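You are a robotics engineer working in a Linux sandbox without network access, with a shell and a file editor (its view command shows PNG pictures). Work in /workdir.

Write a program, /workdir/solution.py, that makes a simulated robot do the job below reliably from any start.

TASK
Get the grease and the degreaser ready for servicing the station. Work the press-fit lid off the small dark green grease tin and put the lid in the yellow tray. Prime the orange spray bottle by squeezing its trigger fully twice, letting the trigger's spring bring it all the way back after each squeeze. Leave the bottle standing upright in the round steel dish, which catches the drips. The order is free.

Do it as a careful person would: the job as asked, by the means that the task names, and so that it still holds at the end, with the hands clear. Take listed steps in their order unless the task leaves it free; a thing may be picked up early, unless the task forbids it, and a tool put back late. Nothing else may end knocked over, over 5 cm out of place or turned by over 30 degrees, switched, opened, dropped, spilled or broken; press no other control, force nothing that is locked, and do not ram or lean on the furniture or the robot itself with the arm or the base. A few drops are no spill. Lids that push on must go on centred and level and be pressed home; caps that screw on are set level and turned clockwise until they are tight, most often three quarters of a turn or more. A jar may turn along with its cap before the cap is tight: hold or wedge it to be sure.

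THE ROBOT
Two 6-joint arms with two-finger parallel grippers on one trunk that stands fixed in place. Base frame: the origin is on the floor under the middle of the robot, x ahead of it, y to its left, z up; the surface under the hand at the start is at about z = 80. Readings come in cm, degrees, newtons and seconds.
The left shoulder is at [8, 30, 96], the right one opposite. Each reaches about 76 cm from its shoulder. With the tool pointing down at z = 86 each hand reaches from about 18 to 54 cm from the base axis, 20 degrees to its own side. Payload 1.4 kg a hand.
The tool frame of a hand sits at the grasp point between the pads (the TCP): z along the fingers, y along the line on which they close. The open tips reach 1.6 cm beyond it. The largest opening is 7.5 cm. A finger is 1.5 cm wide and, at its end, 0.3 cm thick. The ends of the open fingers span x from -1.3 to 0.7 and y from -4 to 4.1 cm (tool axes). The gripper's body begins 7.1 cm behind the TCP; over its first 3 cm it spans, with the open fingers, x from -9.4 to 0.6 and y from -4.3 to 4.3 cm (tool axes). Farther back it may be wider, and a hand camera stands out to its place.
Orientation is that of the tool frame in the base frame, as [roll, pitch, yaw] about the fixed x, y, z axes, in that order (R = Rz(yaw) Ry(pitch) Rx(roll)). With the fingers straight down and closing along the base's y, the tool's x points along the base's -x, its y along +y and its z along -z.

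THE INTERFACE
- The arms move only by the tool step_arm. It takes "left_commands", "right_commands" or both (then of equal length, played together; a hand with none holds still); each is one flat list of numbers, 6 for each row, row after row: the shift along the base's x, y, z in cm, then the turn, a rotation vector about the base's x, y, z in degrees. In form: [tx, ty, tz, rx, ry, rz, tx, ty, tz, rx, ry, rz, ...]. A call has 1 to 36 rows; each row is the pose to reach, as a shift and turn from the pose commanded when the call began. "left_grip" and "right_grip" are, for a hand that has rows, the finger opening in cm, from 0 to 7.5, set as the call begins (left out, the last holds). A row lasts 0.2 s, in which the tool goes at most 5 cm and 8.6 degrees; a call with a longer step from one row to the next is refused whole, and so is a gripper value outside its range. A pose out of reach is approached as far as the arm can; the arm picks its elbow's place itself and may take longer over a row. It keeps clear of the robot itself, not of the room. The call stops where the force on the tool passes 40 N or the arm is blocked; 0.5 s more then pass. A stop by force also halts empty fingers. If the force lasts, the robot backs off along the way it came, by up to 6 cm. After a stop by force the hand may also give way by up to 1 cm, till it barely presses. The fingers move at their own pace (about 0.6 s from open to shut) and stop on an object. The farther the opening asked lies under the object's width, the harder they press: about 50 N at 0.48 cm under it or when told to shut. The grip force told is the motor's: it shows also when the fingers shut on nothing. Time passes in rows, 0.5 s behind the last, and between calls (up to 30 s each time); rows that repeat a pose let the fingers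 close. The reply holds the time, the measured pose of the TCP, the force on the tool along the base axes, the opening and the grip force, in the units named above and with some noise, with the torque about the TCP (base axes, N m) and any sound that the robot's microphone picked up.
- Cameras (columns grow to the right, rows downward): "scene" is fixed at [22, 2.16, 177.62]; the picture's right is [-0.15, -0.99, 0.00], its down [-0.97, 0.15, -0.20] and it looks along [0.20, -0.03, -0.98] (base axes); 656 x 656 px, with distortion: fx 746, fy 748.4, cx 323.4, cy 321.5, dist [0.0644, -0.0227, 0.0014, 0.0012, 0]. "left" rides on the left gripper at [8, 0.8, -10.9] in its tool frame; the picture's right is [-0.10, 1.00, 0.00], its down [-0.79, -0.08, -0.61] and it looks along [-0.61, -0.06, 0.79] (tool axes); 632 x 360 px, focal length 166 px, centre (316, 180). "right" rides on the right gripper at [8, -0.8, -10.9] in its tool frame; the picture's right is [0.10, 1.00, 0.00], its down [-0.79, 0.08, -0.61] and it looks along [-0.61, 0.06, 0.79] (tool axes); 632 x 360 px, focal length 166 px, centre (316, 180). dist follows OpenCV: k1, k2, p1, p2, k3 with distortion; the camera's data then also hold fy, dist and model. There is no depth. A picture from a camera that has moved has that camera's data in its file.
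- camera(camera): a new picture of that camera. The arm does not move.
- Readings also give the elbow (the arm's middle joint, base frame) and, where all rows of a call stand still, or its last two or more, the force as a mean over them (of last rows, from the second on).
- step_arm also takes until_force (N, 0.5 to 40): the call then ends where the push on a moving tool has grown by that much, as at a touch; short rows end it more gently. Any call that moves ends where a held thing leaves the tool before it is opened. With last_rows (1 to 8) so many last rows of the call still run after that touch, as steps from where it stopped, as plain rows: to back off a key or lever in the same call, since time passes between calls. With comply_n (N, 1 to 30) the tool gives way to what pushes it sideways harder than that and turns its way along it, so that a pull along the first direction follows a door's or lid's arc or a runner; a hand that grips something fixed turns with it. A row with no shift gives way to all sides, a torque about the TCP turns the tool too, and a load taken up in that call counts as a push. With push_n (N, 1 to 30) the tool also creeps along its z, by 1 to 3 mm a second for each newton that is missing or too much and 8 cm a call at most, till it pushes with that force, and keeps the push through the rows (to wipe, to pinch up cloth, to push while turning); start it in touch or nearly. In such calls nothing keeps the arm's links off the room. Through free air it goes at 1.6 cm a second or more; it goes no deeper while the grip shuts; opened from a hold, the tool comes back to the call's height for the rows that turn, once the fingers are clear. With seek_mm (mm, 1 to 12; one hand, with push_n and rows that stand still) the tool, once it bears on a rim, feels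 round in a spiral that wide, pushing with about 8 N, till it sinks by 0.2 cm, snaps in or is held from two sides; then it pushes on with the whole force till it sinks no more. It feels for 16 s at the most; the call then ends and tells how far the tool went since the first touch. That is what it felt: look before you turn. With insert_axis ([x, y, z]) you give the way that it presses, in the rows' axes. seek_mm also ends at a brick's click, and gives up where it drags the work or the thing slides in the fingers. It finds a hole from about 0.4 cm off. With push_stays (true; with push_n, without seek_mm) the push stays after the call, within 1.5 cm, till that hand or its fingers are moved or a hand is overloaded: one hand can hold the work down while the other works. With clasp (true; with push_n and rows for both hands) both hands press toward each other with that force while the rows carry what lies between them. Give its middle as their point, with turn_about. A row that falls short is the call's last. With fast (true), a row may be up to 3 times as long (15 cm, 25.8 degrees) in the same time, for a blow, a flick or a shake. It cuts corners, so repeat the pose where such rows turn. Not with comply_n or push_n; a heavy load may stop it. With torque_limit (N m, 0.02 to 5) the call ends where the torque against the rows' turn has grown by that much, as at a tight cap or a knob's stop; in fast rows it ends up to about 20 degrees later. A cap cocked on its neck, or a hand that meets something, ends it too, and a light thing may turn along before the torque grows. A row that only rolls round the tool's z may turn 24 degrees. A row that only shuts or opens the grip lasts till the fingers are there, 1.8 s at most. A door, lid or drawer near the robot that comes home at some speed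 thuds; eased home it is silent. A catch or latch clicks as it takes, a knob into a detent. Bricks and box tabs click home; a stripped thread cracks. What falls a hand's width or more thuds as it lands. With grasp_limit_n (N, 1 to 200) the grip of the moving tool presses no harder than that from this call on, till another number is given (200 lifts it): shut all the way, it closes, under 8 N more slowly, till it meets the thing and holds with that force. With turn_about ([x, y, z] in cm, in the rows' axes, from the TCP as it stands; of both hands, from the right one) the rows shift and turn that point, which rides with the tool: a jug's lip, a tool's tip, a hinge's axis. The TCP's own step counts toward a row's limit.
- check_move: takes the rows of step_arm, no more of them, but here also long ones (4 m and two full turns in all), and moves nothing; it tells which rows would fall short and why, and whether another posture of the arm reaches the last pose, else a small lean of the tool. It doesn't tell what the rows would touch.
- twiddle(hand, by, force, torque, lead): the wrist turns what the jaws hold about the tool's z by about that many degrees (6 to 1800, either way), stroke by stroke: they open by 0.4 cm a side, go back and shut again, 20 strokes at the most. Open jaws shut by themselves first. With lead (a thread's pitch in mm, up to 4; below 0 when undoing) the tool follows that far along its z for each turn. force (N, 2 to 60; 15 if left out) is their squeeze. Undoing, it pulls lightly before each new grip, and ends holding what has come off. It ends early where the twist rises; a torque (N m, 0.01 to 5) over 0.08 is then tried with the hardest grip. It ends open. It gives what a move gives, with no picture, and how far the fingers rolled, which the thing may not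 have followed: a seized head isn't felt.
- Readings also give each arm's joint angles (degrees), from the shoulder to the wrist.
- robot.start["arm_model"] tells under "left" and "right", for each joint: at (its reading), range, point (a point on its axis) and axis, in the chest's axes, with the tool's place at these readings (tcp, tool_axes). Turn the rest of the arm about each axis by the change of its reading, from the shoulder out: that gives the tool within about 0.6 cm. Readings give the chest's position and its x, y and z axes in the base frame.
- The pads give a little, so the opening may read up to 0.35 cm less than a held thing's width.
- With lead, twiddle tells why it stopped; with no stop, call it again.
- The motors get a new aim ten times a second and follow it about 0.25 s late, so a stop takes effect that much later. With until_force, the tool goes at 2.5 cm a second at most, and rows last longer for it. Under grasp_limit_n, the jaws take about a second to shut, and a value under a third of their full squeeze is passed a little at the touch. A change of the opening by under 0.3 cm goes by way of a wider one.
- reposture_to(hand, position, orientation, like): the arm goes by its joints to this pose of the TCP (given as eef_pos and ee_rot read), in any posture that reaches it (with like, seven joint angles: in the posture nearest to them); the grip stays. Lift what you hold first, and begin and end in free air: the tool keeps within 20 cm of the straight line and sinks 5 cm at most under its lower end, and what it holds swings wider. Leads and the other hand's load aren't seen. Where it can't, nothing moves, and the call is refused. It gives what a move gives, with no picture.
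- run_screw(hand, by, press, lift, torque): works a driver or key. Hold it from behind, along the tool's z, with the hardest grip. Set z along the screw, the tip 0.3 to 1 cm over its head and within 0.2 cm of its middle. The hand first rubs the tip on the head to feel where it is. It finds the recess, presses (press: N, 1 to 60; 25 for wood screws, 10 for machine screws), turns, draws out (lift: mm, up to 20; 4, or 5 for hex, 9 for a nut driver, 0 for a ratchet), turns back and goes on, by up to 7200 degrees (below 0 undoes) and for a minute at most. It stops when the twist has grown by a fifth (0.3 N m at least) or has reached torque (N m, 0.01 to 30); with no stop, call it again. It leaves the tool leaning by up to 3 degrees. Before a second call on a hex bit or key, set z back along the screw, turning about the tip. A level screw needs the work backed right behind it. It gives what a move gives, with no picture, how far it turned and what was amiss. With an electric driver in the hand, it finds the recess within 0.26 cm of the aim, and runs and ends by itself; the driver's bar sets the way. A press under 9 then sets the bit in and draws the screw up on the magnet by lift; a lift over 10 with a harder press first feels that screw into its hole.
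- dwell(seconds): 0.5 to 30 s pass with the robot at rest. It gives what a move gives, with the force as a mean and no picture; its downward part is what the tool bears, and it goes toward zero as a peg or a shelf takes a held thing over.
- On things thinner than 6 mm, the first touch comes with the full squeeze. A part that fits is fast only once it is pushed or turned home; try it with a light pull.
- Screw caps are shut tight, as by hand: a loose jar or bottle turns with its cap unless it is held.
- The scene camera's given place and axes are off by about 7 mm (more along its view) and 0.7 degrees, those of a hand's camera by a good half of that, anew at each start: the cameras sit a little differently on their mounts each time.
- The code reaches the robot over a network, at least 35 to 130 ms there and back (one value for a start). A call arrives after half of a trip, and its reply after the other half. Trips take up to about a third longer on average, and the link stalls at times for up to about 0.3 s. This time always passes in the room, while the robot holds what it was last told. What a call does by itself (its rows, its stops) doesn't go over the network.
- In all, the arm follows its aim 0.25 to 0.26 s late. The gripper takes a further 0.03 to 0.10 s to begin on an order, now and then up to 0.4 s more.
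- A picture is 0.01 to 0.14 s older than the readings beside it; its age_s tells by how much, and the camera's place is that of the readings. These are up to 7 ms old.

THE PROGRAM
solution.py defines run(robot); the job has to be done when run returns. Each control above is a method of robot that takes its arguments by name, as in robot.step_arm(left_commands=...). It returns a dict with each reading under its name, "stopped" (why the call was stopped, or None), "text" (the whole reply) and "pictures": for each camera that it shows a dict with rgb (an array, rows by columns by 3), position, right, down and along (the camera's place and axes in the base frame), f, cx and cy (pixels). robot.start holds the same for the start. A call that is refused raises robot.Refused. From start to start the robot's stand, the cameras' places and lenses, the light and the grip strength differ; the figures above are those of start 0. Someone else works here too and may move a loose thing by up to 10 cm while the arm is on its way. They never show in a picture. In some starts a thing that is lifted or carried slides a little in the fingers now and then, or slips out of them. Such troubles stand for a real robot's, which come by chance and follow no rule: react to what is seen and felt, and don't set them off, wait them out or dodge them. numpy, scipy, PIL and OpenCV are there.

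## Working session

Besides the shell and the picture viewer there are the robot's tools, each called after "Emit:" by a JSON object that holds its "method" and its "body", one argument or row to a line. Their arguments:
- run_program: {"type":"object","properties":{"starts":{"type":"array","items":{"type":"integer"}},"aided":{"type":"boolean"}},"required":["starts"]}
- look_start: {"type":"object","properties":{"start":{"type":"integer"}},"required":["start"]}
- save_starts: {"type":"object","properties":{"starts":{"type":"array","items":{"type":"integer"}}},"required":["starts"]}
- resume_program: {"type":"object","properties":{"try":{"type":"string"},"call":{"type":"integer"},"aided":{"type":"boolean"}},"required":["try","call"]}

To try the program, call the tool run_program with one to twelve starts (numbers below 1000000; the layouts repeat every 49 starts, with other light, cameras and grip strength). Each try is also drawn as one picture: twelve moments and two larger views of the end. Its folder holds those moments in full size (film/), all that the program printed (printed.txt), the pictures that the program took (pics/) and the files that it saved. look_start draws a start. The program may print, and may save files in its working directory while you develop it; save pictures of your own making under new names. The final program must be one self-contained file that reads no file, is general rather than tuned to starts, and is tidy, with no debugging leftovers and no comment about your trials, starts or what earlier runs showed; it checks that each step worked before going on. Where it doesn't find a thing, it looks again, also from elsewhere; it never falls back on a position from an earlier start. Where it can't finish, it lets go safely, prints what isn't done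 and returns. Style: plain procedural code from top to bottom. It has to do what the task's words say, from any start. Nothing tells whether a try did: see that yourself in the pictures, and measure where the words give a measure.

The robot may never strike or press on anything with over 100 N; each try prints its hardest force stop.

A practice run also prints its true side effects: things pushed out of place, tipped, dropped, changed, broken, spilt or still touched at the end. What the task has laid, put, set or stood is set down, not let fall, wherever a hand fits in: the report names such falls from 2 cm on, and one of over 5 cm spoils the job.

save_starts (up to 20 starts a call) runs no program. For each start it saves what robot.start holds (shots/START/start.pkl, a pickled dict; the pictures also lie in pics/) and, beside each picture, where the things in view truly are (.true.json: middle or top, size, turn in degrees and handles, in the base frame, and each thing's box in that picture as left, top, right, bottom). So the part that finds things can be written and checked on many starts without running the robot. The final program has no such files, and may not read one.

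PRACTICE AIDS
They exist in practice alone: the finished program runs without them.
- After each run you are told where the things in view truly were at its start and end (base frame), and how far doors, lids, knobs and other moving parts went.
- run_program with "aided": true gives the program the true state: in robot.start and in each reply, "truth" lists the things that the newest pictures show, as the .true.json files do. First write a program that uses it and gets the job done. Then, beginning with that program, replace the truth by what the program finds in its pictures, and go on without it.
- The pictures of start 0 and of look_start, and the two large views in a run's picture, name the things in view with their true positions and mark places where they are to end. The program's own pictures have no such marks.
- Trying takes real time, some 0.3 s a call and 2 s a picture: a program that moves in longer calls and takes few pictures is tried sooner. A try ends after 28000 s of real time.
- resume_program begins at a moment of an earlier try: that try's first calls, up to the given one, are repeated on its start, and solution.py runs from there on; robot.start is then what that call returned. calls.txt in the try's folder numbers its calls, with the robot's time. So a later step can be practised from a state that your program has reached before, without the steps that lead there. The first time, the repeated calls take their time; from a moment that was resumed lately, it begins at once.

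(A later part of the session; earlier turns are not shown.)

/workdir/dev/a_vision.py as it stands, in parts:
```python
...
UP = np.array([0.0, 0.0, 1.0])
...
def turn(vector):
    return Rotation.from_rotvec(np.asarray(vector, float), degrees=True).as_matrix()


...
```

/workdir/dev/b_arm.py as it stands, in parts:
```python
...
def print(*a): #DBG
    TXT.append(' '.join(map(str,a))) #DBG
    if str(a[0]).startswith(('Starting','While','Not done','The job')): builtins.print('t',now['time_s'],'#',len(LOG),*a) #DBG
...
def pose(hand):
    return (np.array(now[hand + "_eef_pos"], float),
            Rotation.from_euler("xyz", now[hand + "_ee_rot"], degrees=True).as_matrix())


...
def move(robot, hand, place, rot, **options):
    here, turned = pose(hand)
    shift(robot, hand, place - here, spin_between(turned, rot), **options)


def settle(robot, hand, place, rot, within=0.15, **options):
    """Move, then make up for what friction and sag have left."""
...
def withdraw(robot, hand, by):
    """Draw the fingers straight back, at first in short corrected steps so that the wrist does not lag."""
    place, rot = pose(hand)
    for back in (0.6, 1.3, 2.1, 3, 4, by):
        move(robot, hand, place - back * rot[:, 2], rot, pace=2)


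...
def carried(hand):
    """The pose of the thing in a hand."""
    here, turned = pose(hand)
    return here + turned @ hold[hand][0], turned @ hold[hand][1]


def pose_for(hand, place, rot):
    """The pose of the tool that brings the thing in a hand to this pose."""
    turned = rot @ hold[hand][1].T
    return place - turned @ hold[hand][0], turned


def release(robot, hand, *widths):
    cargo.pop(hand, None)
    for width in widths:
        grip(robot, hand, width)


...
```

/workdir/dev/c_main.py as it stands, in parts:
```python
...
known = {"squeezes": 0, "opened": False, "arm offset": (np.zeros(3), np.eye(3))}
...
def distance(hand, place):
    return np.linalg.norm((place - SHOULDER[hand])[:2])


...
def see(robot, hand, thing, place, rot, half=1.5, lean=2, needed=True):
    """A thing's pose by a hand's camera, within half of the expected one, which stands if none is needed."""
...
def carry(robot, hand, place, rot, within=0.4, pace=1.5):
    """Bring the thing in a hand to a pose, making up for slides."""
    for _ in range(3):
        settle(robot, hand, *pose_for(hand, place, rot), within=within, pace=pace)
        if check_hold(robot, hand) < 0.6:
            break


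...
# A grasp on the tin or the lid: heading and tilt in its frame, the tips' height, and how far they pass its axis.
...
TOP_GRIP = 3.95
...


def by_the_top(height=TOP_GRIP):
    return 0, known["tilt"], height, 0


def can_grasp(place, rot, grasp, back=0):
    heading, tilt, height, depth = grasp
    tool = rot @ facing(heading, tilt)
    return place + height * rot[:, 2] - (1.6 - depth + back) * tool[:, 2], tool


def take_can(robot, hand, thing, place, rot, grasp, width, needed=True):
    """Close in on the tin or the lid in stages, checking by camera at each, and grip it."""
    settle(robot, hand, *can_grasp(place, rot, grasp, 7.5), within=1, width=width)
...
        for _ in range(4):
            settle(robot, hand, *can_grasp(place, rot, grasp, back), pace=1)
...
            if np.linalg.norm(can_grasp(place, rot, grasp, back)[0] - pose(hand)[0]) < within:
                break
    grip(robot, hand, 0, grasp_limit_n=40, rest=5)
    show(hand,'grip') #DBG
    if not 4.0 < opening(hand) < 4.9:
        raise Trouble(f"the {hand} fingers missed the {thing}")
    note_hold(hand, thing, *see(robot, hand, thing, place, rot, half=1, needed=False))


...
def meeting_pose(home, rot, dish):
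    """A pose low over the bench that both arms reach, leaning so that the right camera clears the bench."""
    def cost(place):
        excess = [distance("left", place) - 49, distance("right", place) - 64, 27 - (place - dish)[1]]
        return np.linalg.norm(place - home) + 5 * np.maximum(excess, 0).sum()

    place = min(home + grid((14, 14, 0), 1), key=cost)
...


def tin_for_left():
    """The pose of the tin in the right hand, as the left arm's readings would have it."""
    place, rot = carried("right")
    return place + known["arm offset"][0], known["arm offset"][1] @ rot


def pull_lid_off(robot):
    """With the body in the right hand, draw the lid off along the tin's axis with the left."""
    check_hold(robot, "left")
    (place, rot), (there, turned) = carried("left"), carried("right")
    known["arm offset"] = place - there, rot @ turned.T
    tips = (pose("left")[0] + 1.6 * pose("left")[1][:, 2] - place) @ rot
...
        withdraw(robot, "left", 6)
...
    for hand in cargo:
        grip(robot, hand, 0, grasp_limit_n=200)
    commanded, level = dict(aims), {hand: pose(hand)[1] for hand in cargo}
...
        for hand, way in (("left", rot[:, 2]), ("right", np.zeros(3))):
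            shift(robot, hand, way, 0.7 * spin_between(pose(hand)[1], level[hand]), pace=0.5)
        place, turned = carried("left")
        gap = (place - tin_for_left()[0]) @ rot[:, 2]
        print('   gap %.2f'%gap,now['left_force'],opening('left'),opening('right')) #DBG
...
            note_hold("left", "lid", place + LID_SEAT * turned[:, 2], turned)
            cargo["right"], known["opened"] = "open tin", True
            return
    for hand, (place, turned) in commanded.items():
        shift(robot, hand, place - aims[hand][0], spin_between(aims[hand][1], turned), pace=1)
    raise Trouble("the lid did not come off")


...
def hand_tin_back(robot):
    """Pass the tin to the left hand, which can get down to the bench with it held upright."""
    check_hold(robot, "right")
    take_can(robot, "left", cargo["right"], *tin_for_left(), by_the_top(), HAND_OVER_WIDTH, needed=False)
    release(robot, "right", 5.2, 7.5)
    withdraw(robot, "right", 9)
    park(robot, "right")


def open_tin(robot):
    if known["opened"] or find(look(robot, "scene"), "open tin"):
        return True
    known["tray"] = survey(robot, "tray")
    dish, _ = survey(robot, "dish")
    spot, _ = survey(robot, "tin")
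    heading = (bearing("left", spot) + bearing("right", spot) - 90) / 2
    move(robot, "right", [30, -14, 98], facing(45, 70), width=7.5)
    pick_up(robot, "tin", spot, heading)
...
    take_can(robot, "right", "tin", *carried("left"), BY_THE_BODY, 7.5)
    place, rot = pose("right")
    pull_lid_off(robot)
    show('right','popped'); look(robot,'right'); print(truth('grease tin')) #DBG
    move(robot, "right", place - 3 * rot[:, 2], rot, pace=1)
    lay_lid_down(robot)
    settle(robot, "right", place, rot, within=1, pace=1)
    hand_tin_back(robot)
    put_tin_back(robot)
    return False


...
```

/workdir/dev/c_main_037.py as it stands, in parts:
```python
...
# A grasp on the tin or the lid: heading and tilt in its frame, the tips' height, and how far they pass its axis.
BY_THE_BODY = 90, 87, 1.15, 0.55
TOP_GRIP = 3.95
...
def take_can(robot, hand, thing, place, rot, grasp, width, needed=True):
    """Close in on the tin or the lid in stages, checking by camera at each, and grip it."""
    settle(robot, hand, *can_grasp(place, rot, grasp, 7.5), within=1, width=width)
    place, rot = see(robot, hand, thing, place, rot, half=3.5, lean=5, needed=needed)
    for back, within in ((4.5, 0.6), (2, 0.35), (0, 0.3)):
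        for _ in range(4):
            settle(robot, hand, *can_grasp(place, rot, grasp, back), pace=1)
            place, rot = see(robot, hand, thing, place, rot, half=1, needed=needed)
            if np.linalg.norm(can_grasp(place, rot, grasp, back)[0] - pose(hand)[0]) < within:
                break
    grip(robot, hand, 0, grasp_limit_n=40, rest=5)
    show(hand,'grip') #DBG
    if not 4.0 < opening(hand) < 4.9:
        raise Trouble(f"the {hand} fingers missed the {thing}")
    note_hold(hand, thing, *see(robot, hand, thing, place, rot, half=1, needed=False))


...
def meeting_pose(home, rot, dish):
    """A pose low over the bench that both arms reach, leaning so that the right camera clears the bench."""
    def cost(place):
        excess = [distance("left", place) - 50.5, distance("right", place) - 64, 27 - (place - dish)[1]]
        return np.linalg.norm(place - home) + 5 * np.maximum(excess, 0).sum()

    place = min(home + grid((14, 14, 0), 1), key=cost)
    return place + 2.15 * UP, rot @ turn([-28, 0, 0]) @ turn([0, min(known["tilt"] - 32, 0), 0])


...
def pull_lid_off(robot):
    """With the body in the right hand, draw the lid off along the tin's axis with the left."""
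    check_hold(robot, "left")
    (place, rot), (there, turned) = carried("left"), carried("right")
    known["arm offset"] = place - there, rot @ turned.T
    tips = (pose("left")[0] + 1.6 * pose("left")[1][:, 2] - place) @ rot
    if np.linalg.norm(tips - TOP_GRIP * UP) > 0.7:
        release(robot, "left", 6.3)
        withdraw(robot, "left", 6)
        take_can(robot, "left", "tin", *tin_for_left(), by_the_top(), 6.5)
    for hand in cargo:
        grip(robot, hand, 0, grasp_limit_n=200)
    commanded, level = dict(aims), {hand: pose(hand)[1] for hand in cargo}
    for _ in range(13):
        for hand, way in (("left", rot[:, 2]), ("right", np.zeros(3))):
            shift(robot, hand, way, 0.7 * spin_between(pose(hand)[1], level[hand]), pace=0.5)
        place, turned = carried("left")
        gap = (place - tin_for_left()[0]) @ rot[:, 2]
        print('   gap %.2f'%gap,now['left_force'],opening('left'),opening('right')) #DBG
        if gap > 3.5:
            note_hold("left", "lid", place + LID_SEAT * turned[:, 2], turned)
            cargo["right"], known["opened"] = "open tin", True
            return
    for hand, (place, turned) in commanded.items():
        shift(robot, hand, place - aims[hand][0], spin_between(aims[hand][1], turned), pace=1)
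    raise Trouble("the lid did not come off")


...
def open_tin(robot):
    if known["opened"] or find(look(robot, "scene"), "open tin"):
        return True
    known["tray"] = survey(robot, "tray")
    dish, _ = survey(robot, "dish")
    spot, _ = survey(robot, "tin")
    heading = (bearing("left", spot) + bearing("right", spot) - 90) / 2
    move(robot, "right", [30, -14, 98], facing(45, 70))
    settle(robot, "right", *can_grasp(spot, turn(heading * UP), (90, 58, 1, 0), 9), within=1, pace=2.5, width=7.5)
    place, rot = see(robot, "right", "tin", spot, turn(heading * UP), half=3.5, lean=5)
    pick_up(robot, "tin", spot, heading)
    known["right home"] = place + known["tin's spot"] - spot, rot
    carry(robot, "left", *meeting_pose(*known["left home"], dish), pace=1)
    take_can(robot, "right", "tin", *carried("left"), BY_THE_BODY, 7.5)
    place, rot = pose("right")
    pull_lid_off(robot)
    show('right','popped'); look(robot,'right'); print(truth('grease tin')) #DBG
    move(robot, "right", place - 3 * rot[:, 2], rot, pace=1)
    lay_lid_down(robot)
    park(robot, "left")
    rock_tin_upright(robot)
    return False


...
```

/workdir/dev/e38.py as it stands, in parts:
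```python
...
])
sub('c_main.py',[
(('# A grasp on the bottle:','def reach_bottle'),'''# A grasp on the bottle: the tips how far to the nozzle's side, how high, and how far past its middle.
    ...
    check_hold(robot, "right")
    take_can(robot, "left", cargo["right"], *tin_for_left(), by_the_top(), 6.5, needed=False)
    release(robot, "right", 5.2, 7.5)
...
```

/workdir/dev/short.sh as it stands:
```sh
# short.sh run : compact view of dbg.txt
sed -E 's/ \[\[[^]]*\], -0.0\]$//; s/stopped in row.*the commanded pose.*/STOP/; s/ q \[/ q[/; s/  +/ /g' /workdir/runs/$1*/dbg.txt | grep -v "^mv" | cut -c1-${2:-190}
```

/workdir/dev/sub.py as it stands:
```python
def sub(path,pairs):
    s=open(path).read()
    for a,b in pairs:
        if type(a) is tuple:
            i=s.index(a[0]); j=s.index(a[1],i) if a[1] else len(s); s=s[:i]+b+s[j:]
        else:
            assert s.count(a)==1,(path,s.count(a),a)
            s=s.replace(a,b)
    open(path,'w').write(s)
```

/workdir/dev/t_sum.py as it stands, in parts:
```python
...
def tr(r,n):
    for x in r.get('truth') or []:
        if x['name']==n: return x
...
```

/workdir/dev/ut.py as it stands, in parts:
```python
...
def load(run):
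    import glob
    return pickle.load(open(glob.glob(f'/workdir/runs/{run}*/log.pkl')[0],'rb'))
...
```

```bash
cd /workdir/dev; rm -f a_try.py; cat > e39.py <<'E'
from sub import sub
sub('c_main.py',[
('BY_THE_BODY = 90, 87, 1.15, 0.55','BY_THE_BODY = 90, 95, 1.3, 0.55'),
('''    place, rot = see(robot, hand, thing, place, rot, half=3.5, lean=5, needed=needed)
    for back, within in ((4.5, 0.6), (2, 0.35), (0, 0.3)):
        for _ in range(4):
            settle(robot, hand, *can_grasp(place, rot, grasp, back), pace=1)
            place, rot = see(robot, hand, thing, place, rot, half=1, needed=needed)
            if np.linalg.norm(can_grasp(place, rot, grasp, back)[0] - pose(hand)[0]) < within:
                break
''','''    place, _ = see(robot, hand, thing, place, rot, half=3.5, lean=5, needed=needed)
    for back, within, half, lean in ((4.5, 0.6, 1.5, 5), (2, 0.35, 1, 2), (0, 0.3, 1, 2)):
        for _ in range(4):
            settle(robot, hand, *can_grasp(place, rot, grasp, back), pace=1)
            place, rot = see(robot, hand, thing, place, rot, half, lean, needed)
            if np.linalg.norm(can_grasp(place, rot, grasp, back)[0] - pose(hand)[0]) < within:
                break
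'''),
('distance("left", place) - 50.5','distance("left", place) - 49'),
('''    return place + 2.15 * UP, rot @ turn([-28, 0, 0]) @ turn([0, min(known["tilt"] - 32, 0), 0])''',
 '''    return place + 4.2 * UP, rot @ turn([-30, 0, 0]) @ turn([0, min(known["tilt"] - 32, 0), 0])'''),
('''    if np.linalg.norm(tips - TOP_GRIP * UP) > 0.7:
        release(robot, "left", 6.3)
        withdraw(robot, "left", 6)
        take_can(robot, "left", "tin", *tin_for_left(), by_the_top(), 6.5)
''','''    if abs(tips[0]) > 1.4 or tips[2] > 4.7:  # the tin has slid too far for a good hold on its lid
        release(robot, "left", HAND_OVER_WIDTH)
        withdraw(robot, "left", 6)
        take_can(robot, "left", "tin", *tin_for_left(), by_the_top(), HAND_OVER_WIDTH)
'''),
('TOP_GRIP = 3.95\n','TOP_GRIP = 3.95\nHAND_OVER_WIDTH = 6.0  # opened wider, the left fingers would touch the right hand\n'),
('by_the_top(), 6.5, needed=False)','by_the_top(), HAND_OVER_WIDTH, needed=False)'),
('    for _ in range(13):\n        for hand, way','    for pulled in range(18):\n        for hand, way'),
('        if gap > 3.5:\n','        if gap > (3.5 if pulled < 12 else 2):\n'),
('''    carry(robot, "left", *meeting_pose(*known["left home"], dish), pace=1)
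''','''    place, rot = meeting_pose(*known["left home"], dish)
    move(robot, "left", *pose_for("left", np.r_[place[:2], carried("left")[0][2]], carried("left")[1]), pace=1.5)
    carry(robot, "left", place, rot, pace=1)
'''),
])
E
python3 e39.py; cat a_vision.py b_arm.py c_main.py > ../solution.py; python3 -c "import ast;ast.parse(open('/workdir/solution.py').read())"; grep -n "def open_tin" -A26 c_main.py
```

```text
395:def open_tin(robot):
396-    if known["opened"] or find(look(robot, "scene"), "open tin"):
397-        return True
398-    known["tray"] = survey(robot, "tray")
399-    dish, _ = survey(robot, "dish")
400-    spot, _ = survey(robot, "tin")
401-    heading = (bearing("left", spot) + bearing("right", spot) - 90) / 2
402-    move(robot, "right", [30, -14, 98], facing(45, 70), width=7.5)
403-    pick_up(robot, "tin", spot, heading)
404-    place, rot = meeting_pose(*known["left home"], dish)
405-    move(robot, "left", *pose_for("left", np.r_[place[:2], carried("left")[0][2]], carried("left")[1]), pace=1.5)
406-    carry(robot, "left", place, rot, pace=1)
407-    take_can(robot, "right", "tin", *carried("left"), BY_THE_BODY, 7.5)
408-    place, rot = pose("right")
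409-    pull_lid_off(robot)
410-    show('right','popped'); look(robot,'right'); print(truth('grease tin')) #DBG
411-    move(robot, "right", place - 3 * rot[:, 2], rot, pace=1)
412-    lay_lid_down(robot)
413-    settle(robot, "right", place, rot, within=1, pace=1)
414-    hand_tin_back(robot)
415-    put_tin_back(robot)
416-    return False
417-
418-
419-def put_lid_in_tray(robot):
420-    known["open tin"], _ = survey(robot, "open tin")
421-    known["tray"] = survey(robot, "tray")
```

Emit:
{"method": "run_program", "body": {
  "starts": [9,11,24,25,26,28],
  "aided": true
}}

```text
start 9: the program ran to its end; ended at 278 s after 261 calls; force stops 0; side effects: none; picture: runs/039_start9/film.png
truly, at the start (base frame, cm): grease tin middle [58.2, 9.0, 82.5], turned -90.0 degrees; degreaser bottle trigger middle [55.2, -1.1, 98.0], turned to -0.0 degrees (shut 0.0, open 20.0); degreaser bottle middle [55.2, -4.2, 91.2], turned -90.0 degrees; parts dish top [58.0, -21.0, 81.4], turned -90.0 degrees; reject tray middle [56.0, 23.0, 80.6], turned -90.0 degrees; steel parts dish middle [58.0, -21.0, 82.1], turned -90.0 degrees; grease tin lid middle [58.2, 9.0, 84.8], turned -90.0 degrees; spare end cap middle [76.5, 28.7, 80.7], turned -90.0 degrees; wide-bore cylinder body middle [76.6, 35.5, 81.5], turned 82.0 degrees; spare end cap middle [76.5, 23.7, 80.7], turned -90.0 degrees; wide-bore cylinder body middle [76.4, 40.4, 81.5], turned -136.0 degrees; wide-bore cylinder body middle [76.5, 45.7, 81.5], turned 46.0 degrees; upper coils middle [81.5, 27.5, 81.7], slid to 0.0 (shut 0.0, open 0.8); coil spring middle [81.5, 27.5, 80.9], turned -12.0 degrees; upper coils middle [81.2, 22.5, 81.7], slid to 0.0 (shut 0.0, open 0.8); wide-bore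 cylinder body middle [76.5, 50.3, 81.5], turned -99.0 degrees
truly, at the end (base frame, cm): grease tin middle [58.2, 8.7, 82.5], turned -92.0 degrees; degreaser bottle trigger middle [57.7, -17.2, 99.4], turned to -0.0 degrees (shut 0.0, open 20.0); degreaser bottle middle [57.8, -20.3, 92.6], turned -89.0 degrees; grease tin lid middle [55.7, 23.0, 80.8], turned -59.0 degrees; reject tray middle [56.0, 23.0, 80.6], turned -90.0 degrees; steel parts dish middle [58.0, -21.0, 82.1], turned -90.0 degrees
truly, parts that move: degreaser bottle trigger turns from 0 (shut) to 20 (open) degrees: -0 at the start, -0 to 20 on the way, -0 at the end; upper coils slides from 0 (shut) to 8 (open) mm: 0 at the start, 0 to 0 on the way, 0 at the end; spring feeder slide slides from 0 (shut) to 66 (open) mm: 0 at the start, 0 to 0 on the way, 0 at the end
t 274.0 # 80 The job is done.

start 11: the program ran to its end; ended at 267 s after 247 calls; force stops 0; side effects: none; picture: runs/039_start11/film.png
truly, at the start (base frame, cm): grease tin middle [53.2, 9.0, 82.5], turned -90.0 degrees; degreaser bottle trigger middle [50.2, -1.1, 98.0], turned to -0.0 degrees (shut 0.0, open 20.0); degreaser bottle middle [50.2, -4.2, 91.2], turned -90.0 degrees; parts dish top [53.0, -21.0, 81.4], turned -90.0 degrees; reject tray middle [51.0, 23.0, 80.6], turned -90.0 degrees; steel parts dish middle [53.0, -21.0, 82.1], turned -90.0 degrees; grease tin lid middle [53.2, 9.0, 84.8], turned -90.0 degrees; spare end cap middle [71.5, 28.7, 80.7], turned -90.0 degrees; wide-bore cylinder body middle [71.6, 35.5, 81.5], turned 82.0 degrees; spare end cap middle [71.5, 23.7, 80.7], turned -90.0 degrees; wide-bore cylinder body middle [71.4, 40.4, 81.5], turned -136.0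 degrees; wide-bore cylinder body middle [71.5, 45.7, 81.5], turned 46.0 degrees; upper coils middle [76.5, 29.9, 81.7], slid to 0.0 (shut 0.0, open 0.8); upper coils middle [76.5, 27.5, 81.7], slid to 0.0 (shut 0.0, open 0.8); coil spring middle [76.5, 29.9, 80.9], turned 153.0 degrees; coil spring middle [76.5, 27.5, 80.9], turned -12.0 degrees
truly, at the end (base frame, cm): grease tin middle [53.3, 9.1, 82.5], turned -95.0 degrees; degreaser bottle trigger middle [52.2, -15.9, 99.4], turned to -0.0 degrees (shut 0.0, open 20.0); degreaser bottle middle [53.4, -18.7, 92.6], turned -67.0 degrees; grease tin lid middle [51.5, 23.3, 80.8], turned -62.0 degrees; reject tray middle [51.0, 23.0, 80.6], turned -90.0 degrees; steel parts dish middle [53.0, -21.0, 82.1], turned -90.0 degrees; wide-bore cylinder body middle [71.6, 35.5, 81.5], turned 82.0 degrees; wide-bore cylinder body middle [71.4, 40.4, 81.5], turned -136.0 degrees; spare end cap middle [71.5, 28.7, 80.7], turned -90.0 degrees
truly, parts that move: degreaser bottle trigger turns from 0 (shut) to 20 (open) degrees: -0 at the start, -0 to 20 on the way, -0 at the end; upper coils slides from 0 (shut) to 8 (open) mm: 0 at the start, 0 to 0 on the way, 0 at the end; spring feeder slide slides from 0 (shut) to 66 (open) mm: 0 at the start, 0 to 0 on the way, 0 at the end
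t 263.2 # 79 The job is done.

start 24: the program ran to its end; ended at 249 s after 221 calls; force stops 0; side effects: none; picture: runs/039_start24/film.png
truly, at the start (base frame, cm): grease tin middle [48.2, 9.0, 82.5], turned -90.0 degrees; degreaser bottle trigger middle [45.2, -1.1, 98.0], turned to -0.0 degrees (shut 0.0, open 20.0); degreaser bottle middle [45.2, -4.2, 91.2], turned -90.0 degrees; parts dish top [48.0, -21.0, 81.4], turned -90.0 degrees; reject tray middle [46.0, 23.0, 80.6], turned -90.0 degrees; steel parts dish middle [48.0, -21.0, 82.1], turned -90.0 degrees; grease tin lid middle [48.2, 9.0, 84.8], turned -90.0 degrees; spare end cap middle [66.5, 28.7, 80.7], turned -90.0 degrees; wide-bore cylinder body middle [66.6, 35.5, 81.5], turned 82.0 degrees; spare end cap middle [66.5, 23.7, 80.7], turned -90.0 degrees; wide-bore cylinder body middle [66.4, 40.4, 81.5], turned -136.0 degrees; wide-bore cylinder body middle [66.5, 45.7, 81.5], turned 46.0 degrees; upper coils middle [71.5, 29.9, 81.7], slid to 0.0 (shut 0.0, open 0.8); upper coils middle [71.5, 27.5, 81.7], slid to 0.0 (shut 0.0, open 0.8); coil spring middle [71.5, 29.9, 80.9], turned 153.0 degrees; coil spring middle [71.5, 27.5, 80.9], turned -12.0 degrees
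truly, at the end (base frame, cm): grease tin middle [48.3, 9.0, 82.5], turned -90.0 degrees; degreaser bottle trigger middle [51.0, -18.0, 99.4], turned to -0.0 degrees (shut 0.0, open 20.0); degreaser bottle middle [50.3, -21.0, 92.6], turned -103.0 degrees; parts dish top [48.0, -21.0, 81.4], turned -90.0 degrees; reject tray middle [46.0, 23.0, 80.6], turned -90.0 degrees; grease tin lid middle [47.2, 23.3, 80.8], turned -63.0 degrees; steel parts dish middle [48.0, -21.0, 82.1], turned -90.0 degrees; wide-bore cylinder body middle [66.6, 35.5, 81.5], turned 82.0 degrees; wide-bore cylinder body middle [66.4, 40.4, 81.5], turned -136.0 degrees; spare end cap middle [66.5, 28.7, 80.7], turned -90.0 degrees; spare end cap middle [66.5, 23.7, 80.7], turned -90.0 degrees; wide-bore cylinder body middle [66.5, 45.7, 81.5], turned 46.0 degrees; wide-bore cylinder body middle [66.5, 50.3, 81.5], turned -99.0 degrees; upper coils middle [71.5, 29.9, 81.7], slid to 0.0 (shut 0.0, open 0.8); narrow-bore cylinder body middle [71.6, 35.3, 81.5], turned -42.0 degrees; upper coils middle [71.5, 27.5, 81.7], slid to 0.0 (shut 0.0, open 0.8)
truly, parts that move: degreaser bottle trigger turns from 0 (shut) to 20 (open) degrees: -0 at the start, -0 to 20 on the way, -0 at the end; upper coils slides from 0 (shut) to 8 (open) mm: 0 at the start, 0 to 0 on the way, 0 at the end; spring feeder slide slides from 0 (shut) to 66 (open) mm: 0 at the start, 0 to 0 on the way, 0 at the end
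t 244.5 # 71 The job is done.

start 25: the program ran to its end; ended at 285 s after 258 calls; force stops 0; side effects: none; picture: runs/039_start25/film.png
truly, at the start (base frame, cm): grease tin middle [53.2, 4.0, 82.5], turned -90.0 degrees; degreaser bottle trigger middle [50.2, -6.1, 98.0], turned to -0.0 degrees (shut 0.0, open 20.0); degreaser bottle middle [50.2, -9.2, 91.2], turned -90.0 degrees; parts dish top [53.0, -26.0, 81.4], turned -90.0 degrees; steel parts dish middle [53.0, -26.0, 82.1], turned -90.0 degrees; reject tray middle [51.0, 18.0, 80.6], turned -90.0 degrees; grease tin lid middle [53.2, 4.0, 84.8], turned -90.0 degrees; wide-bore cylinder body middle [71.6, 30.5, 81.5], turned 82.0 degrees; wide-bore cylinder body middle [71.4, 35.4, 81.5], turned -136.0 degrees; spare end cap middle [71.5, 23.7, 80.7], turned -90.0 degrees; wide-bore cylinder body middle [71.5, 40.7, 81.5], turned 46.0 degrees; spare end cap middle [71.5, 18.7, 80.7], turned -90.0 degrees; wide-bore cylinder body middle [71.5, 45.3, 81.5], turned -99.0 degrees; narrow-bore cylinder body middle [76.6, 30.3, 81.5], turned -42.0 degrees; upper coils middle [76.5, 24.9, 81.7], slid to 0.0 (shut 0.0, open 0.8); narrow-bore cylinder body middle [76.5, 35.6, 81.5], turned 164.0 degrees
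truly, at the end (base frame, cm): grease tin middle [53.3, 4.3, 82.5], turned -92.0 degrees; degreaser bottle trigger middle [54.0, -21.8, 99.4], turned to -0.0 degrees (shut 0.0, open 20.0); degreaser bottle middle [54.1, -24.9, 92.6], turned -88.0 degrees; steel parts dish middle [53.0, -26.0, 82.1], turned -90.0 degrees; grease tin lid middle [51.3, 17.9, 80.8], turned -63.0 degrees; reject tray middle [50.8, 17.4, 80.6], turned -90.0 degrees; wide-bore cylinder body middle [71.4, 35.4, 81.5], turned -136.0 degrees; wide-bore cylinder body middle [71.6, 30.5, 81.5], turned 82.0 degrees; wide-bore cylinder body middle [71.5, 40.7, 81.5], turned 46.0 degrees
truly, parts that move: degreaser bottle trigger turns from 0 (shut) to 20 (open) degrees: -0 at the start, -0 to 20 on the way, -0 at the end; upper coils slides from 0 (shut) to 8 (open) mm: 0 at the start, 0 to 0 on the way, 0 at the end; spring feeder slide slides from 0 (shut) to 66 (open) mm: 0 at the start, 0 to 0 on the way, 0 at the end
t 280.1 # 78 The job is done.

start 26: the program ran to its end; ended at 295 s after 268 calls; force stops 0; side effects: none; picture: runs/039_start26/film.png
truly, at the start (base frame, cm): grease tin middle [48.2, 4.0, 82.5], turned -90.0 degrees; degreaser bottle trigger middle [45.2, -6.1, 98.0], turned to -0.0 degrees (shut 0.0, open 20.0); degreaser bottle middle [45.2, -9.2, 91.2], turned -90.0 degrees; parts dish top [48.0, -26.0, 81.4], turned -90.0 degrees; steel parts dish middle [48.0, -26.0, 82.1], turned -90.0 degrees; reject tray middle [46.0, 18.0, 80.6], turned -90.0 degrees; wide-bore cylinder body middle [66.6, 30.5, 81.5], turned 82.0 degrees; wide-bore cylinder body middle [66.4, 35.4, 81.5], turned -136.0 degrees; grease tin lid middle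 [48.2, 4.0, 84.8], turned -90.0 degrees; spare end cap middle [66.5, 23.7, 80.7], turned -90.0 degrees; wide-bore cylinder body middle [66.5, 40.7, 81.5], turned 46.0 degrees; spare end cap middle [66.5, 18.7, 80.7], turned -90.0 degrees; wide-bore cylinder body middle [66.5, 45.3, 81.5], turned -99.0 degrees; narrow-bore cylinder body middle [71.6, 30.3, 81.5], turned -42.0 degrees; upper coils middle [71.5, 24.9, 81.7], slid to 0.0 (shut 0.0, open 0.8); narrow-bore cylinder body middle [71.5, 35.6, 81.5], turned 164.0 degrees
truly, at the end (base frame, cm): grease tin middle [48.6, 4.0, 82.5], turned -92.0 degrees; degreaser bottle trigger middle [49.9, -20.9, 99.4], turned to -0.0 degrees (shut 0.0, open 20.0); degreaser bottle middle [50.6, -23.9, 92.6], turned -78.0 degrees; parts dish top [48.0, -26.0, 81.4], turned -90.0 degrees; steel parts dish middle [48.0, -26.0, 82.1], turned -90.0 degrees; grease tin lid middle [46.7, 18.8, 80.8], turned -65.0 degrees; reject tray middle [46.2, 18.6, 80.6], turned -90.0 degrees; wide-bore cylinder body middle [66.4, 35.4, 81.5], turned -136.0 degrees; wide-bore cylinder body middle [66.6, 30.5, 81.5], turned 82.0 degrees; wide-bore cylinder body middle [66.5, 40.7, 81.5], turned 46.0 degrees; spare end cap middle [66.5, 23.7, 80.7], turned -90.0 degrees; wide-bore cylinder body middle [66.5, 45.3, 81.5], turned -99.0 degrees; spare end cap middle [66.5, 18.7, 80.7], turned -90.0 degrees; narrow-bore cylinder body middle [71.5, 35.6, 81.5], turned 164.0 degrees; narrow-bore cylinder body middle [71.6, 30.3, 81.5], turned -42.0 degrees; upper coils middle [71.5, 24.9, 81.7], slid to 0.0 (shut 0.0, open 0.8)
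truly, parts that move: degreaser bottle trigger turns from 0 (shut) to 20 (open) degrees: -0 at the start, -0 to 20 on the way, -0 at the end; upper coils slides from 0 (shut) to 8 (open) mm: 0 at the start, 0 to 0 on the way, 0 at the end; spring feeder slide slides from 0 (shut) to 66 (open) mm: 0 at the start, 0 to 0 on the way, 0 at the end
t 290.5 # 85 The job is done.

start 28: the program ran to its end; ended at 277 s after 239 calls; force stops 0; side effects: none; picture: runs/039_start28/film.png
truly, at the start (base frame, cm): grease tin middle [53.2, 14.0, 82.5], turned -90.0 degrees; degreaser bottle trigger middle [50.2, 3.9, 98.0], turned to -0.0 degrees (shut 0.0, open 20.0); degreaser bottle middle [50.2, 0.8, 91.2], turned -90.0 degrees; parts dish top [53.0, -16.0, 81.4], turned -90.0 degrees; reject tray middle [51.0, 28.0, 80.6], turned -90.0 degrees; steel parts dish middle [53.0, -16.0, 82.1], turned -90.0 degrees; grease tin lid middle [53.2, 14.0, 84.8], turned -90.0 degrees; spare end cap middle [71.5, 28.7, 80.7], turned -90.0 degrees; spare end cap middle [71.5, 33.7, 80.7], turned -90.0 degrees; wide-bore cylinder body middle [71.6, 40.5, 81.5], turned 82.0 degrees; wide-bore cylinder body middle [71.4, 45.4, 81.5], turned -136.0 degrees; upper coils middle [76.2, 27.5, 81.7], slid to 0.0 (shut 0.0, open 0.8); coil spring middle [76.2, 27.5, 80.9], turned 76.0 degrees; upper coils middle [76.5, 32.5, 81.7], slid to 0.0 (shut 0.0, open 0.8); upper coils middle [76.7, 30.0, 81.7], slid to 0.0 (shut 0.0, open 0.8); coil spring middle [76.5, 32.5, 80.9], turned -12.0 degrees
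truly, at the end (base frame, cm): grease tin middle [53.2, 14.0, 82.5], turned -92.0 degrees; degreaser bottle trigger middle [54.2, -12.7, 99.4], turned to -0.0 degrees (shut 0.0, open 20.0); degreaser bottle middle [54.1, -15.8, 92.6], turned -90.0 degrees; parts dish top [53.0, -16.0, 81.4], turned -90.0 degrees; grease tin lid middle [49.9, 27.6, 80.8], turned -59.0 degrees; reject tray middle [51.0, 28.0, 80.6], turned -90.0 degrees; steel parts dish middle [53.0, -16.0, 82.1], turned -90.0 degrees; spare end cap middle [71.5, 33.7, 80.7], turned -90.0 degrees; wide-bore cylinder body middle [71.6, 40.5, 81.5], turned 82.0 degrees
truly, parts that move: degreaser bottle trigger turns from 0 (shut) to 20 (open) degrees: -0 at the start, -0 to 20 on the way, -0 at the end; upper coils slides from 0 (shut) to 8 (open) mm: 0 at the start, 0 to 0 on the way, 0 at the end; spring feeder slide slides from 0 (shut) to 66 (open) mm: 0 at the start, 0 to 0 on the way, 0 at the end
t 272.2 # 73 The job is done.
```

```bash
cd /workdir/dev; python3 t_rel.py 039 | cut -c1-16,100-; python3 t_sum.py 039; cat > t_drift.py <<'E'
from ut import *; import glob,sys
for d in sorted(sum([glob.glob(f'/workdir/runs/{a}_*') for a in sys.argv[1:]],[])):
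    L=pickle.load(open(d+'/log.pkl','rb')); tr=lambda r,n:([x for x in r.get('truth') or [] if x['name']==n] or [None])[0]
    D=np.array(tr(L[0][2],'steel parts dish')['centre'][:2]); o=[]; tray=[]
    for i,(n,c,r,rgb) in enumerate(L):
        b=tr(r,'degreaser bottle'); t=tr(r,'reject tray')
        if t and (not tray or np.abs(np.array(t['centre'][:2])-tray[-1][1]).max()>.15): tray.append((i,t['centre'][:2]))
        if b and np.linalg.norm(b['centre'][:2]-D)<6 and b['centre'][2]<94:
            s='%.1f,%.1f/%d/%d'%(*(b['centre'][:2]-D),b['yaw']+90,b['tilt'])
            if not o or o[-1][1]!=s: o.append(('w%.1f'%r['right_gripper_width'],s))
    print(d[14:],*[a+':'+b for a,b in o],'| tray',tray)
E
python3 t_drift.py 038 039
```

```text
039_start11 65 R -0.11 -52.86] top [ 0.   -9.16  9.84] bulge [-3.67 -6.98 10.98] gap 2.2 F [-3.1, -0.3, -0.6]
039_start24 57 R.31 -53.61] top [-0.03 -8.86  9.72] bulge [-3.17 -6.87 11.2 ] gap 2.0 F [-9.2, 1.4, -0.7]
039_start25 64 R  0.17 -49.69] top [-0.13 -8.81  9.99] bulge [-4.53 -6.92 10.43] gap 1.9 F [-3.4, 0.7, -0.4]
039_start26 71 R  0.12 -53.61] top [-0.1  -8.49  9.99] bulge [-3.46 -7.06 11.13] gap 1.4 F [6.8, -0.6, 0.1]
039_start28 59 R.05 -53.6 ] top [-0.15 -8.77  9.89] bulge [-3.25 -7.26 11.24] gap 1.5 F [-9.8, 0.0, -0.9]
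039_start9 66 R 14 -48.96] top [-0.07 -8.61  9.91] bulge [-4.57 -7.06 10.56] gap 1.5 F [-3.9, -0.1, -2.2]
039_start9 trig [0, 20, 0, 20, 0] 5.19c 5.15c | r3.26 l4.61 r4.34 l4.4 | pull 5 | gap 2.2..2.6 lean 29..33 lens 2.3 | up | lid  82.0 7 | low 0.61 reach 0
039_start11 trig [0, 20, 0, 20, 0] 5.08c 5.09c | r3.25 l4.59 r4.37 l4.37 | pull 9 | gap 1.8..3.5 lean 32..41 lens 4.7 | up | lid  81.8 3 | low 0.64 reach 0
039_start24 trig [0, 20, 0, 20, 0] 5.18c 5.11c | r3.25 l4.58 r4.36 l4.42 | pull 4 | gap 2.7..4.2 lean 32..35 lens 2.4 | up | lid  82.1 3 | low 0.64 reach 0
039_start25 trig [0, 20, 0, 20, 0] 4.71c 5.15c | r3.26 l4.61 r4.38 l4.45 | pull 4 | gap 3.3..4.1 lean 30..30 lens 3.4 | up | lid  81.7 1 | low 0.62 reach 0
039_start26 trig [0, 20, 0, 20, 0] 5.22c 5.13c | r3.23 l4.56 r4.38 l4.41 | pull 4 | gap 2.9..3.9 lean 32..36 lens 3.8 | up | lid  81.6 2 | low 0.58 reach 0
039_start28 trig [0, 20, 0, 20, 0] 4.77c 4.58c | r3.25 l4.57 r4.35 l4.39 | pull 7 | gap 1.2..2.6 lean 30..36 lens 2.0 | up | lid  81.9 6 | low 0.65 reach 0
038_start11 w3.2:1.1,1.0/-3/2 w3.6:1.2,1.2/-2/1 w4.2:1.2,1.4/-1/1 w4.2:1.1,1.4/0/0 w7.5:1.5,1.3/10/1 w5.2:1.3,1.7/13/1 w7.5:1.1,1.9/20/0 w5.3:1.0,2.0/23/1 w7.4:1.0,1.9/26/0 | tray [(0, [51.0, 23.0]), (61, [51.1, 23.5])]
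038_start20 w3.3:0.3,-0.8/-14/2 w3.6:0.7,-1.0/-14/0 w4.2:0.6,-1.0/-14/0 w7.5:0.8,-1.0/-14/1 w4.7:1.2,-0.7/-18/3 w7.5:0.8,-0.5/-9/0 w5.1:0.9,-0.1/-8/1 w7.5:0.7,0.2/-5/0 | tray [(0, [46.0, 18.0])]
038_start23 w3.3:1.3,-0.8/-14/4 w3.6:1.9,-1.1/-13/0 w4.9:2.3,-0.8/-16/1 w7.5:2.2,-1.1/-16/0 w4.6:2.4,-0.6/-17/0 w7.5:2.2,-0.8/-15/0 | tray [(0, [51.0, 23.0])]
038_start24 w3.2:1.1,-0.9/-14/5 w3.5:1.9,-1.2/-15/1 w4.2:1.8,-1.2/-15/0 w4.7:2.1,-1.2/-21/2 w7.5:2.1,-0.7/-19/0 w4.7:2.3,-0.2/-21/0 w7.5:2.2,-0.5/-20/0 w7.5:2.1,-0.5/-20/0 | tray [(0, [46.0, 23.0])]
038_start25 w3.3:1.0,-0.8/-5/1 w3.7:1.2,-0.9/-5/0 w7.5:1.3,-0.9/-5/0 w4.7:1.4,-0.4/-8/3 w7.5:1.1,-0.3/1/0 w5.1:1.1,0.1/1/1 w7.5:1.0,0.1/3/0 | tray [(0, [51.0, 18.0]), (54, [50.9, 17.5])]
038_start9 w3.2:-0.1,0.1/-2/0 w3.6:-0.3,0.1/3/0 w4.2:-0.3,0.1/4/0 w7.5:0.0,0.1/5/2 w4.7:0.0,0.4/3/3 w7.5:-0.3,1.1/5/1 w7.5:-0.2,1.2/5/2 w7.5:-0.4,1.0/9/0 w5.2:-0.6,1.8/9/1 w7.5:-1.0,2.2/16/0 w7.5:-1.0,2.2/17/0 | tray [(0, [56.0, 23.0])]
039_start11 w3.2:1.1,1.3/0/2 w3.5:1.1,1.4/0/2 w4.1:0.7,1.4/9/0 w7.5:0.8,1.4/9/1 w7.5:0.8,1.4/10/0 w7.5:1.1,1.2/18/1 w7.5:1.1,1.2/19/1 w7.5:0.9,1.0/24/0 w5.1:0.7,1.2/25/1 w7.5:0.7,1.6/23/0 w5.1:0.5,1.9/25/1 w7.5:0.4,2.3/23/0 | tray [(0, [51.0, 23.0])]
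039_start24 w3.2:1.3,-0.5/-20/5 w3.7:2.0,-0.8/-20/1 w4.2:2.1,-0.9/-20/0 w5.2:2.3,-0.4/-19/1 w7.5:2.2,-0.2/-14/0 w7.5:2.2,-0.3/-14/0 w5.1:2.2,0.1/-13/1 w7.5:2.3,0.0/-13/0 | tray [(0, [46.0, 23.0])]
039_start25 w3.3:0.9,-0.2/-5/2 w3.6:1.3,-0.2/-5/0 w7.5:1.4,-0.2/-5/0 w4.7:1.6,0.2/-9/3 w7.5:1.5,0.6/-5/2 w7.5:1.4,0.6/-3/1 w7.5:1.2,0.6/-2/0 w5.2:1.3,1.2/-2/0 w7.5:1.1,1.1/2/0 | tray [(0, [51.0, 18.0]), (60, [50.8, 17.4])]
039_start26 w3.2:1.8,0.7/-6/4 w3.5:2.4,0.9/-1/1 w4.2:2.5,1.1/-1/0 w7.4:2.8,1.1/0/2 w7.4:2.8,1.0/8/1 w7.4:2.7,0.7/13/0 w7.4:2.6,0.7/14/0 w5.2:2.5,0.8/15/1 w7.5:2.6,1.1/13/0 w5.1:2.5,1.5/14/1 w7.5:2.6,2.1/12/0 | tray [(0, [46.0, 18.0]), (66, [46.2, 18.6])]
039_start28 w3.2:1.0,-0.4/2/0 w3.6:1.0,-0.5/3/0 w4.2:1.0,-0.5/4/0 w4.8:1.2,-0.1/-1/2 w7.5:1.0,-0.1/3/0 w4.6:1.3,0.4/-3/0 w7.5:1.1,0.2/0/0 | tray [(0, [51.0, 28.0])]
039_start9 w3.3:0.0,-0.1/-8/0 w3.6:-0.1,-0.1/-7/0 w4.2:0.0,-0.2/-7/0 w4.2:-0.1,-0.2/-7/0 w7.5:-0.1,-0.2/-5/0 w5.2:0.0,0.1/-4/1 w7.5:-0.2,-0.1/1/0 w5.2:-0.2,0.2/2/2 w7.5:-0.2,0.7/1/0 | tray [(0, [56.0, 23.0])]
```

```bash
cd /workdir/dev; for r in 039_start26 039_start11; do sh short.sh $r 150 | grep -E "r bottle|squeeze" | awk '/w 7\./{f=1} f' | cut -c1-135 | head -16; echo; done; sh short.sh 039_start11 150 | grep -A12 "grip r" | tail -14 | cut -c1-150; sh short.sh 039_start25 150 | grep -B3 -A5 "lid down"; sh short.sh 039_start26 150 | grep -B3 -A5 "lid down"
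```

```text
see#27 t 84.8 r bottle [ 51.01 -26.61 80.76] [1.34 5.04] 95 | 0.76 d 2.6 tip [ 3.3 9.39 17.2 ] w 7.43 [[50.5, -24.9, 92.6], -91.0, 0]
see#28 t 90.8 r bottle [ 50.94 -26.94 80.98] [1.75 5.08] 99 | 0.77 d 0.4 tip [ 2.21 2.97 15.24] w 7.43 [[50.5, -24.9, 92.6], -91.0, 0]
see#29 t 93.8 r bottle [ 50.79 -27.17 81.04] [2.46 5.01] 101 | 0.75 d 0.3 tip [ 1.99 1.4 15.27] w 7.43 [[50.5, -24.9, 92.6], -91.0, 0]
see#30 t 98.7 r bottle [ 50.76 -27.1 81.05] [2.65 5.05] 102 | 0.75 d 0.1 tip [ 1.46 1.48 15.6 ] w 7.43 [[50.5, -24.9, 92.6], -91.0, 0]
see#31 t 102.3 r bottle [ 50.68 -27.11 81.07] [3. 5.09] 103 | 0.74 d 0.1 tip [ 1.56 0.24 15.13] w 7.43 [[50.5, -24.9, 92.6], -91.0, 0]
see#32 t 105.0 r bottle [ 50.52 -27.26 81.21] [5.62 5.58] 105 | 0.69 d 0.3 tip [ 1.62 -0.41 14.81] w 7.43 [[50.8, -24.9, 92.7], -90.0, 
see#33 t 108.8 r bottle [ 50.9 -27.62 81.2 ] [3.92 5.69] 107 | 0.62 d 0.5 tip [ 1.75 -1.03 14.97] w 7.43 [[50.8, -25.0, 92.7], -82.0, 1
see#34 t 112.5 r bottle [ 51. -27.89 81.25] [2.87 5.69] 115 | 0.58 d 0.3 tip [ 1.51 -1.43 14.96] w 7.43 [[50.7, -25.3, 92.6], -77.0, 0]
see#35 t 117.4 r bottle [ 51.15 -27.84 81.07] [1.59 5.2 ] 110 | 0.68 d 0.2 tip [ 1.1 -0.84 15.35] w 7.43 [[50.6, -25.3, 92.6], -76.0, 0
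squeeze r t 121.8 p [50.48, -25.7, 96.57] F [1.7, 0.9, -0.5] w 5.22 29.8 q[5, 3, 144, -47, 87, -6] ['heard: click']
see#36 t 121.8 r bottle [ 51.21 -27.36 81.09] [1.48 3.34] 100 | 0.77 d 0.5 tip [ 0.9 -0.59 15.3 ] w 5.22 [[50.5, -25.2, 92.7], -75.0, 1
see#37 t 128.0 r bottle [ 51.14 -27.27 80.99] [1.51 5.4 ] 111 | 0.69 d 0.4 tip [ 0.72 -0.71 15.29] w 7.53 [[50.6, -24.9, 92.6], -77.0, 
see#38 t 130.5 r bottle [ 51.13 -27.21 81.04] [1.75 5.28] 110 | 0.70 d 0.1 tip [ 1.11 -0.69 15.28] w 7.53 [[50.6, -24.9, 92.6], -77.0, 
see#39 t 132.7 r bottle [ 51.17 -27.18 81.05] [1.55 5.12] 109 | 0.64 d 0.1 tip [ 1.46 -0.69 15.22] w 7.53 [[50.6, -24.9, 92.6], -77.0, 
squeeze r t 138.3 p [50.29, -24.93, 96.39] F [-1.8, 0.3, 3.3] w 5.13 29.6 q[7, 3, 145, -48, 90, -6] ['heard: click']
see#40 t 138.3 r bottle [ 50.98 -26.63 81.08] [2.95 3.84] 106 | 0.75 d 0.6 tip [ 0.81 -0.32 15.16] w 5.13 [[50.5, -24.5, 92.7], -76.0, 

see#25 t 80.0 r bottle [ 54.44 -19.7 83.02] [-2.67 -1.47] 105 | 0.73 d 1.7 tip [ 2.93 10.07 15.22] w 7.47 [[53.7, -19.6, 92.6], -81.0, 
see#26 t 85.1 r bottle [ 54.01 -20.19 82.79] [-0.96 -0.51] 108 | 0.74 d 0.7 tip [ 2.1 2.92 15.74] w 7.47 [[53.7, -19.6, 92.6], -81.0, 0
see#27 t 87.8 r bottle [ 53.77 -20.35 82.76] [0.76 0.31] 113 | 0.74 d 0.3 tip [ 1.87 1.65 15.28] w 7.47 [[53.7, -19.6, 92.6], -81.0, 0]
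see#28 t 89.9 r bottle [ 53.98 -20.32 82.78] [0.03 0.04] 109 | 0.74 d 0.2 tip [ 1.44 1.6 15.32] w 7.47 [[53.7, -19.6, 92.6], -81.0, 0]
see#29 t 93.8 r bottle [ 53.88 -20.08 82.72] [0.36 0.27] 110 | 0.70 d 0.3 tip [ 1.27 0.26 15.11] w 7.47 [[53.8, -19.6, 92.7], -81.0, 1]
see#30 t 96.1 r bottle [ 53.81 -20.14 82.71] [0.48 0.3 ] 111 | 0.71 d 0.1 tip [ 1.52 0.12 15.14] w 7.47 [[53.8, -19.6, 92.6], -80.0, 0]
see#31 t 99.5 r bottle [ 54.17 -20.26 82.63] [0.14 0.14] 114 | 0.65 d 0.4 tip [ 1.79 -0.75 15.21] w 7.47 [[54.1, -19.8, 92.7], -72.0, 1
see#32 t 102.6 r bottle [ 54.23 -20.55 82.62] [0.14 0.21] 115 | 0.65 d 0.3 tip [ 1.82 -0.96 15.05] w 7.47 [[54.1, -19.8, 92.7], -71.0, 
see#33 t 104.9 r bottle [ 54.46 -20.66 82.6 ] [-1.24 -0.2 ] 118 | 0.64 d 0.3 tip [ 1.62 -1.19 15.01] w 7.47 [[53.9, -20.0, 92.6], -66.0
see#34 t 108.7 r bottle [ 54.31 -20.75 82.67] [-0.66 0.29] 120 | 0.66 d 0.2 tip [ 1.21 -0.9 14.86] w 7.47 [[53.9, -20.0, 92.6], -66.0, 
squeeze r t 113.8 p [52.81, -20.09, 97.69] F [0.1, 0.9, 0.8] w 5.08 26.7 q[9, 9, 138, -49, 82, -2] ['heard: click']
see#35 t 113.8 r bottle [ 53.77 -20.47 82.79] [ 2.07 -0.16] 122 | 0.76 d 0.3 tip [ 0.75 -0.5 14.71] w 5.08 [[53.7, -19.8, 92.7], -65.0,
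see#36 t 119.5 r bottle [ 54. -20. 82.61] [-0.73 0.46] 120 | 0.68 d 0.4 tip [ 0.66 -0.75 14.81] w 7.51 [[53.7, -19.4, 92.6], -67.0, 0]
see#37 t 122.0 r bottle [ 53.83 -20.01 82.64] [0.14 0.65] 121 | 0.65 d 0.2 tip [ 1.15 -0.89 14.81] w 7.51 [[53.7, -19.4, 92.6], -67.0, 
squeeze r t 126.2 p [52.59, -19.21, 97.6] F [0.2, 0.1, 0.2] w 5.09 27.2 q[11, 9, 138, -49, 84, -2] ['heard: click']
see#38 t 126.2 r bottle [ 53.24 -19.9 82.79] [3. 0.93] 128 | 0.76 d 0.6 tip [ 0.66 -0.65 14.65] w 5.09 [[53.5, -19.1, 92.7], -65.0, 1] 

--
grip r t 184.5 p [49.9, 11.9, 87.62] F [-2.5, -3.4, 1.2] w 4.37 33.2 q[42, 42, 96, -25, 79, -17] 
see#56 t 184.5 r tin [50.2 11.84 86.04] [ 6.25 27.99] -32 | 0.90 d 0.2 tip [0. 0.74 1.49] w 4.37 [[50.9, 12.0, 86.7], -84.0, 32]
see#57 t 184.5 l tin [50.91 10.28 84.46] [ 6.49 28.13] -31 | 0.78 d 0.1 tip [0.2 0.06 3.84] w 4.59 [[50.9, 12.0, 86.7], -84.0, 32]
 gap 0.06 [-6.8, -1.0, -3.5] 4.56 4.32
 gap 0.15 [-6.3, -1.1, -3.5] 4.56 4.32
 gap 0.17 [-6.8, -2.0, -4.1] 4.56 4.32
 gap 0.23 [-5.8, -2.2, -6.0] 4.56 4.37
 gap 0.28 [-4.3, -1.9, -5.9] 4.56 4.37
 gap 0.36 [-1.1, -1.6, -5.8] 4.56 4.37
 gap 0.43 [-1.7, -2.2, -8.0] 4.56 4.37
 gap 0.47 [-0.3, -2.5, -7.1] 4.56 4.37
note l t 204.6 p [52.4, 17.48, 94.98] F [1.0, -0.7, -2.5] w 4.56 54.1 q[4, 40, 63, 58, 51, -19] ['heard: pop']
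 gap 8.63 [1.7, -0.5, -2.6] 4.56 4.3
popped r t 219.0 p [48.51, 6.04, 85.46] F [1.4, 0.9, 0.0] w 4.37 56.2 q[38, 36, 109, -27, 80, -8] 
[[48.7, 6.9, 86.6], -84.0, 30]
see#58 t 222.5 l tray [51.86 17.52 79.53] [0.83 1.11] 2 | 0.77 d 0.8 tip [ 1.25 -0.41 8.29] w 4.61 [[51.0, 18.0, 80.6], -90.0, 0]
lid down l t 227.5 p [51.06, 17.85, 82.16] F [4.2, -0.5, 1.0] w 4.61 56.3 q[15, 34, 100, 16, 90, 0] 
[[51.4, 18.1, 81.7], -63.0, 1]
see#60 t 232.4 r open tin [48.56 5.81 84.64] [18.2 23.94] -40 | 0.84 d 0.1 tip [-0. 0.62 1.32] w 4.37 [[48.6, 6.6, 87.4], -84.0, 30]
see#61 t 236.1 l open tin [48.26 4.86 84.4 ] [17.25 22.25] -39 | 0.93 d 0.5 tip [-3.7 -0.17 10.86] w 5.99 [[48.6, 6.6, 87.4], -84.0, 30]
see#62 t 240.6 l open tin [48.07 4.64 84.7 ] [16.89 22.23] -40 | 0.94 d 0.4 tip [-2. 0.35 7.84] w 5.99 [[48.6, 6.6, 87.4], -84.0, 30]
see#63 t 245.2 l open tin [48.06 4.76 84.89] [16.59 22.28] -40 | 0.95 d 0.2 tip [-0.88 -0.03 5.37] w 5.99 [[48.6, 6.7, 87.4], -84.0, 30]
popped r t 222.1 p [46.73, 4.9, 85.41] F [0.2, 0.9, 1.0] w 4.37 50.8 q[39, 33, 115, -29, 80, -24] 
[[46.4, 6.1, 86.2], -81.0, 36]
see#64 t 225.6 l tray [47.39 17.77 79.84] [-3.15 -0.41] -1 | 0.85 d 1.7 tip [1.29 1.42 9.26] w 4.55 [[46.0, 18.0, 80.6], -90.0, 0]
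lid down l t 234.2 p [46.75, 17.91, 82.61] F [3.6, -0.5, 1.8] w 4.55 50.3 q[17, 32, 99, 29, 91, 2] 
[[46.6, 18.6, 81.6], -65.0, 2]
see#66 t 239.0 r open tin [47.17 4.33 85.05] [ 4.35 32.39] -32 | 0.78 d 0.1 tip [-0. 0.97 1.35] w 4.37 [[46.6, 5.7, 87.2], -83.0, 33]
see#67 t 242.5 l open tin [47.52 3.46 85.21] [ 3.67 28.96] -33 | 0.96 d 0.7 tip [-2.77 -0.78 11.38] w 5.99 [[46.7, 5.7, 87.2], -83.0, 33]
 settle left [-0.21 -0.05 -0.5 ] [-0.34 -0.88 -0.02]
see#68 t 247.1 l open tin [47.15 3.3 85.31] [ 3.63 28.96] -32 | 0.95 d 0.4 tip [-1.48 0.36 7.75] w 5.99 [[46.7, 5.7, 87.3], -83.0, 33]
```

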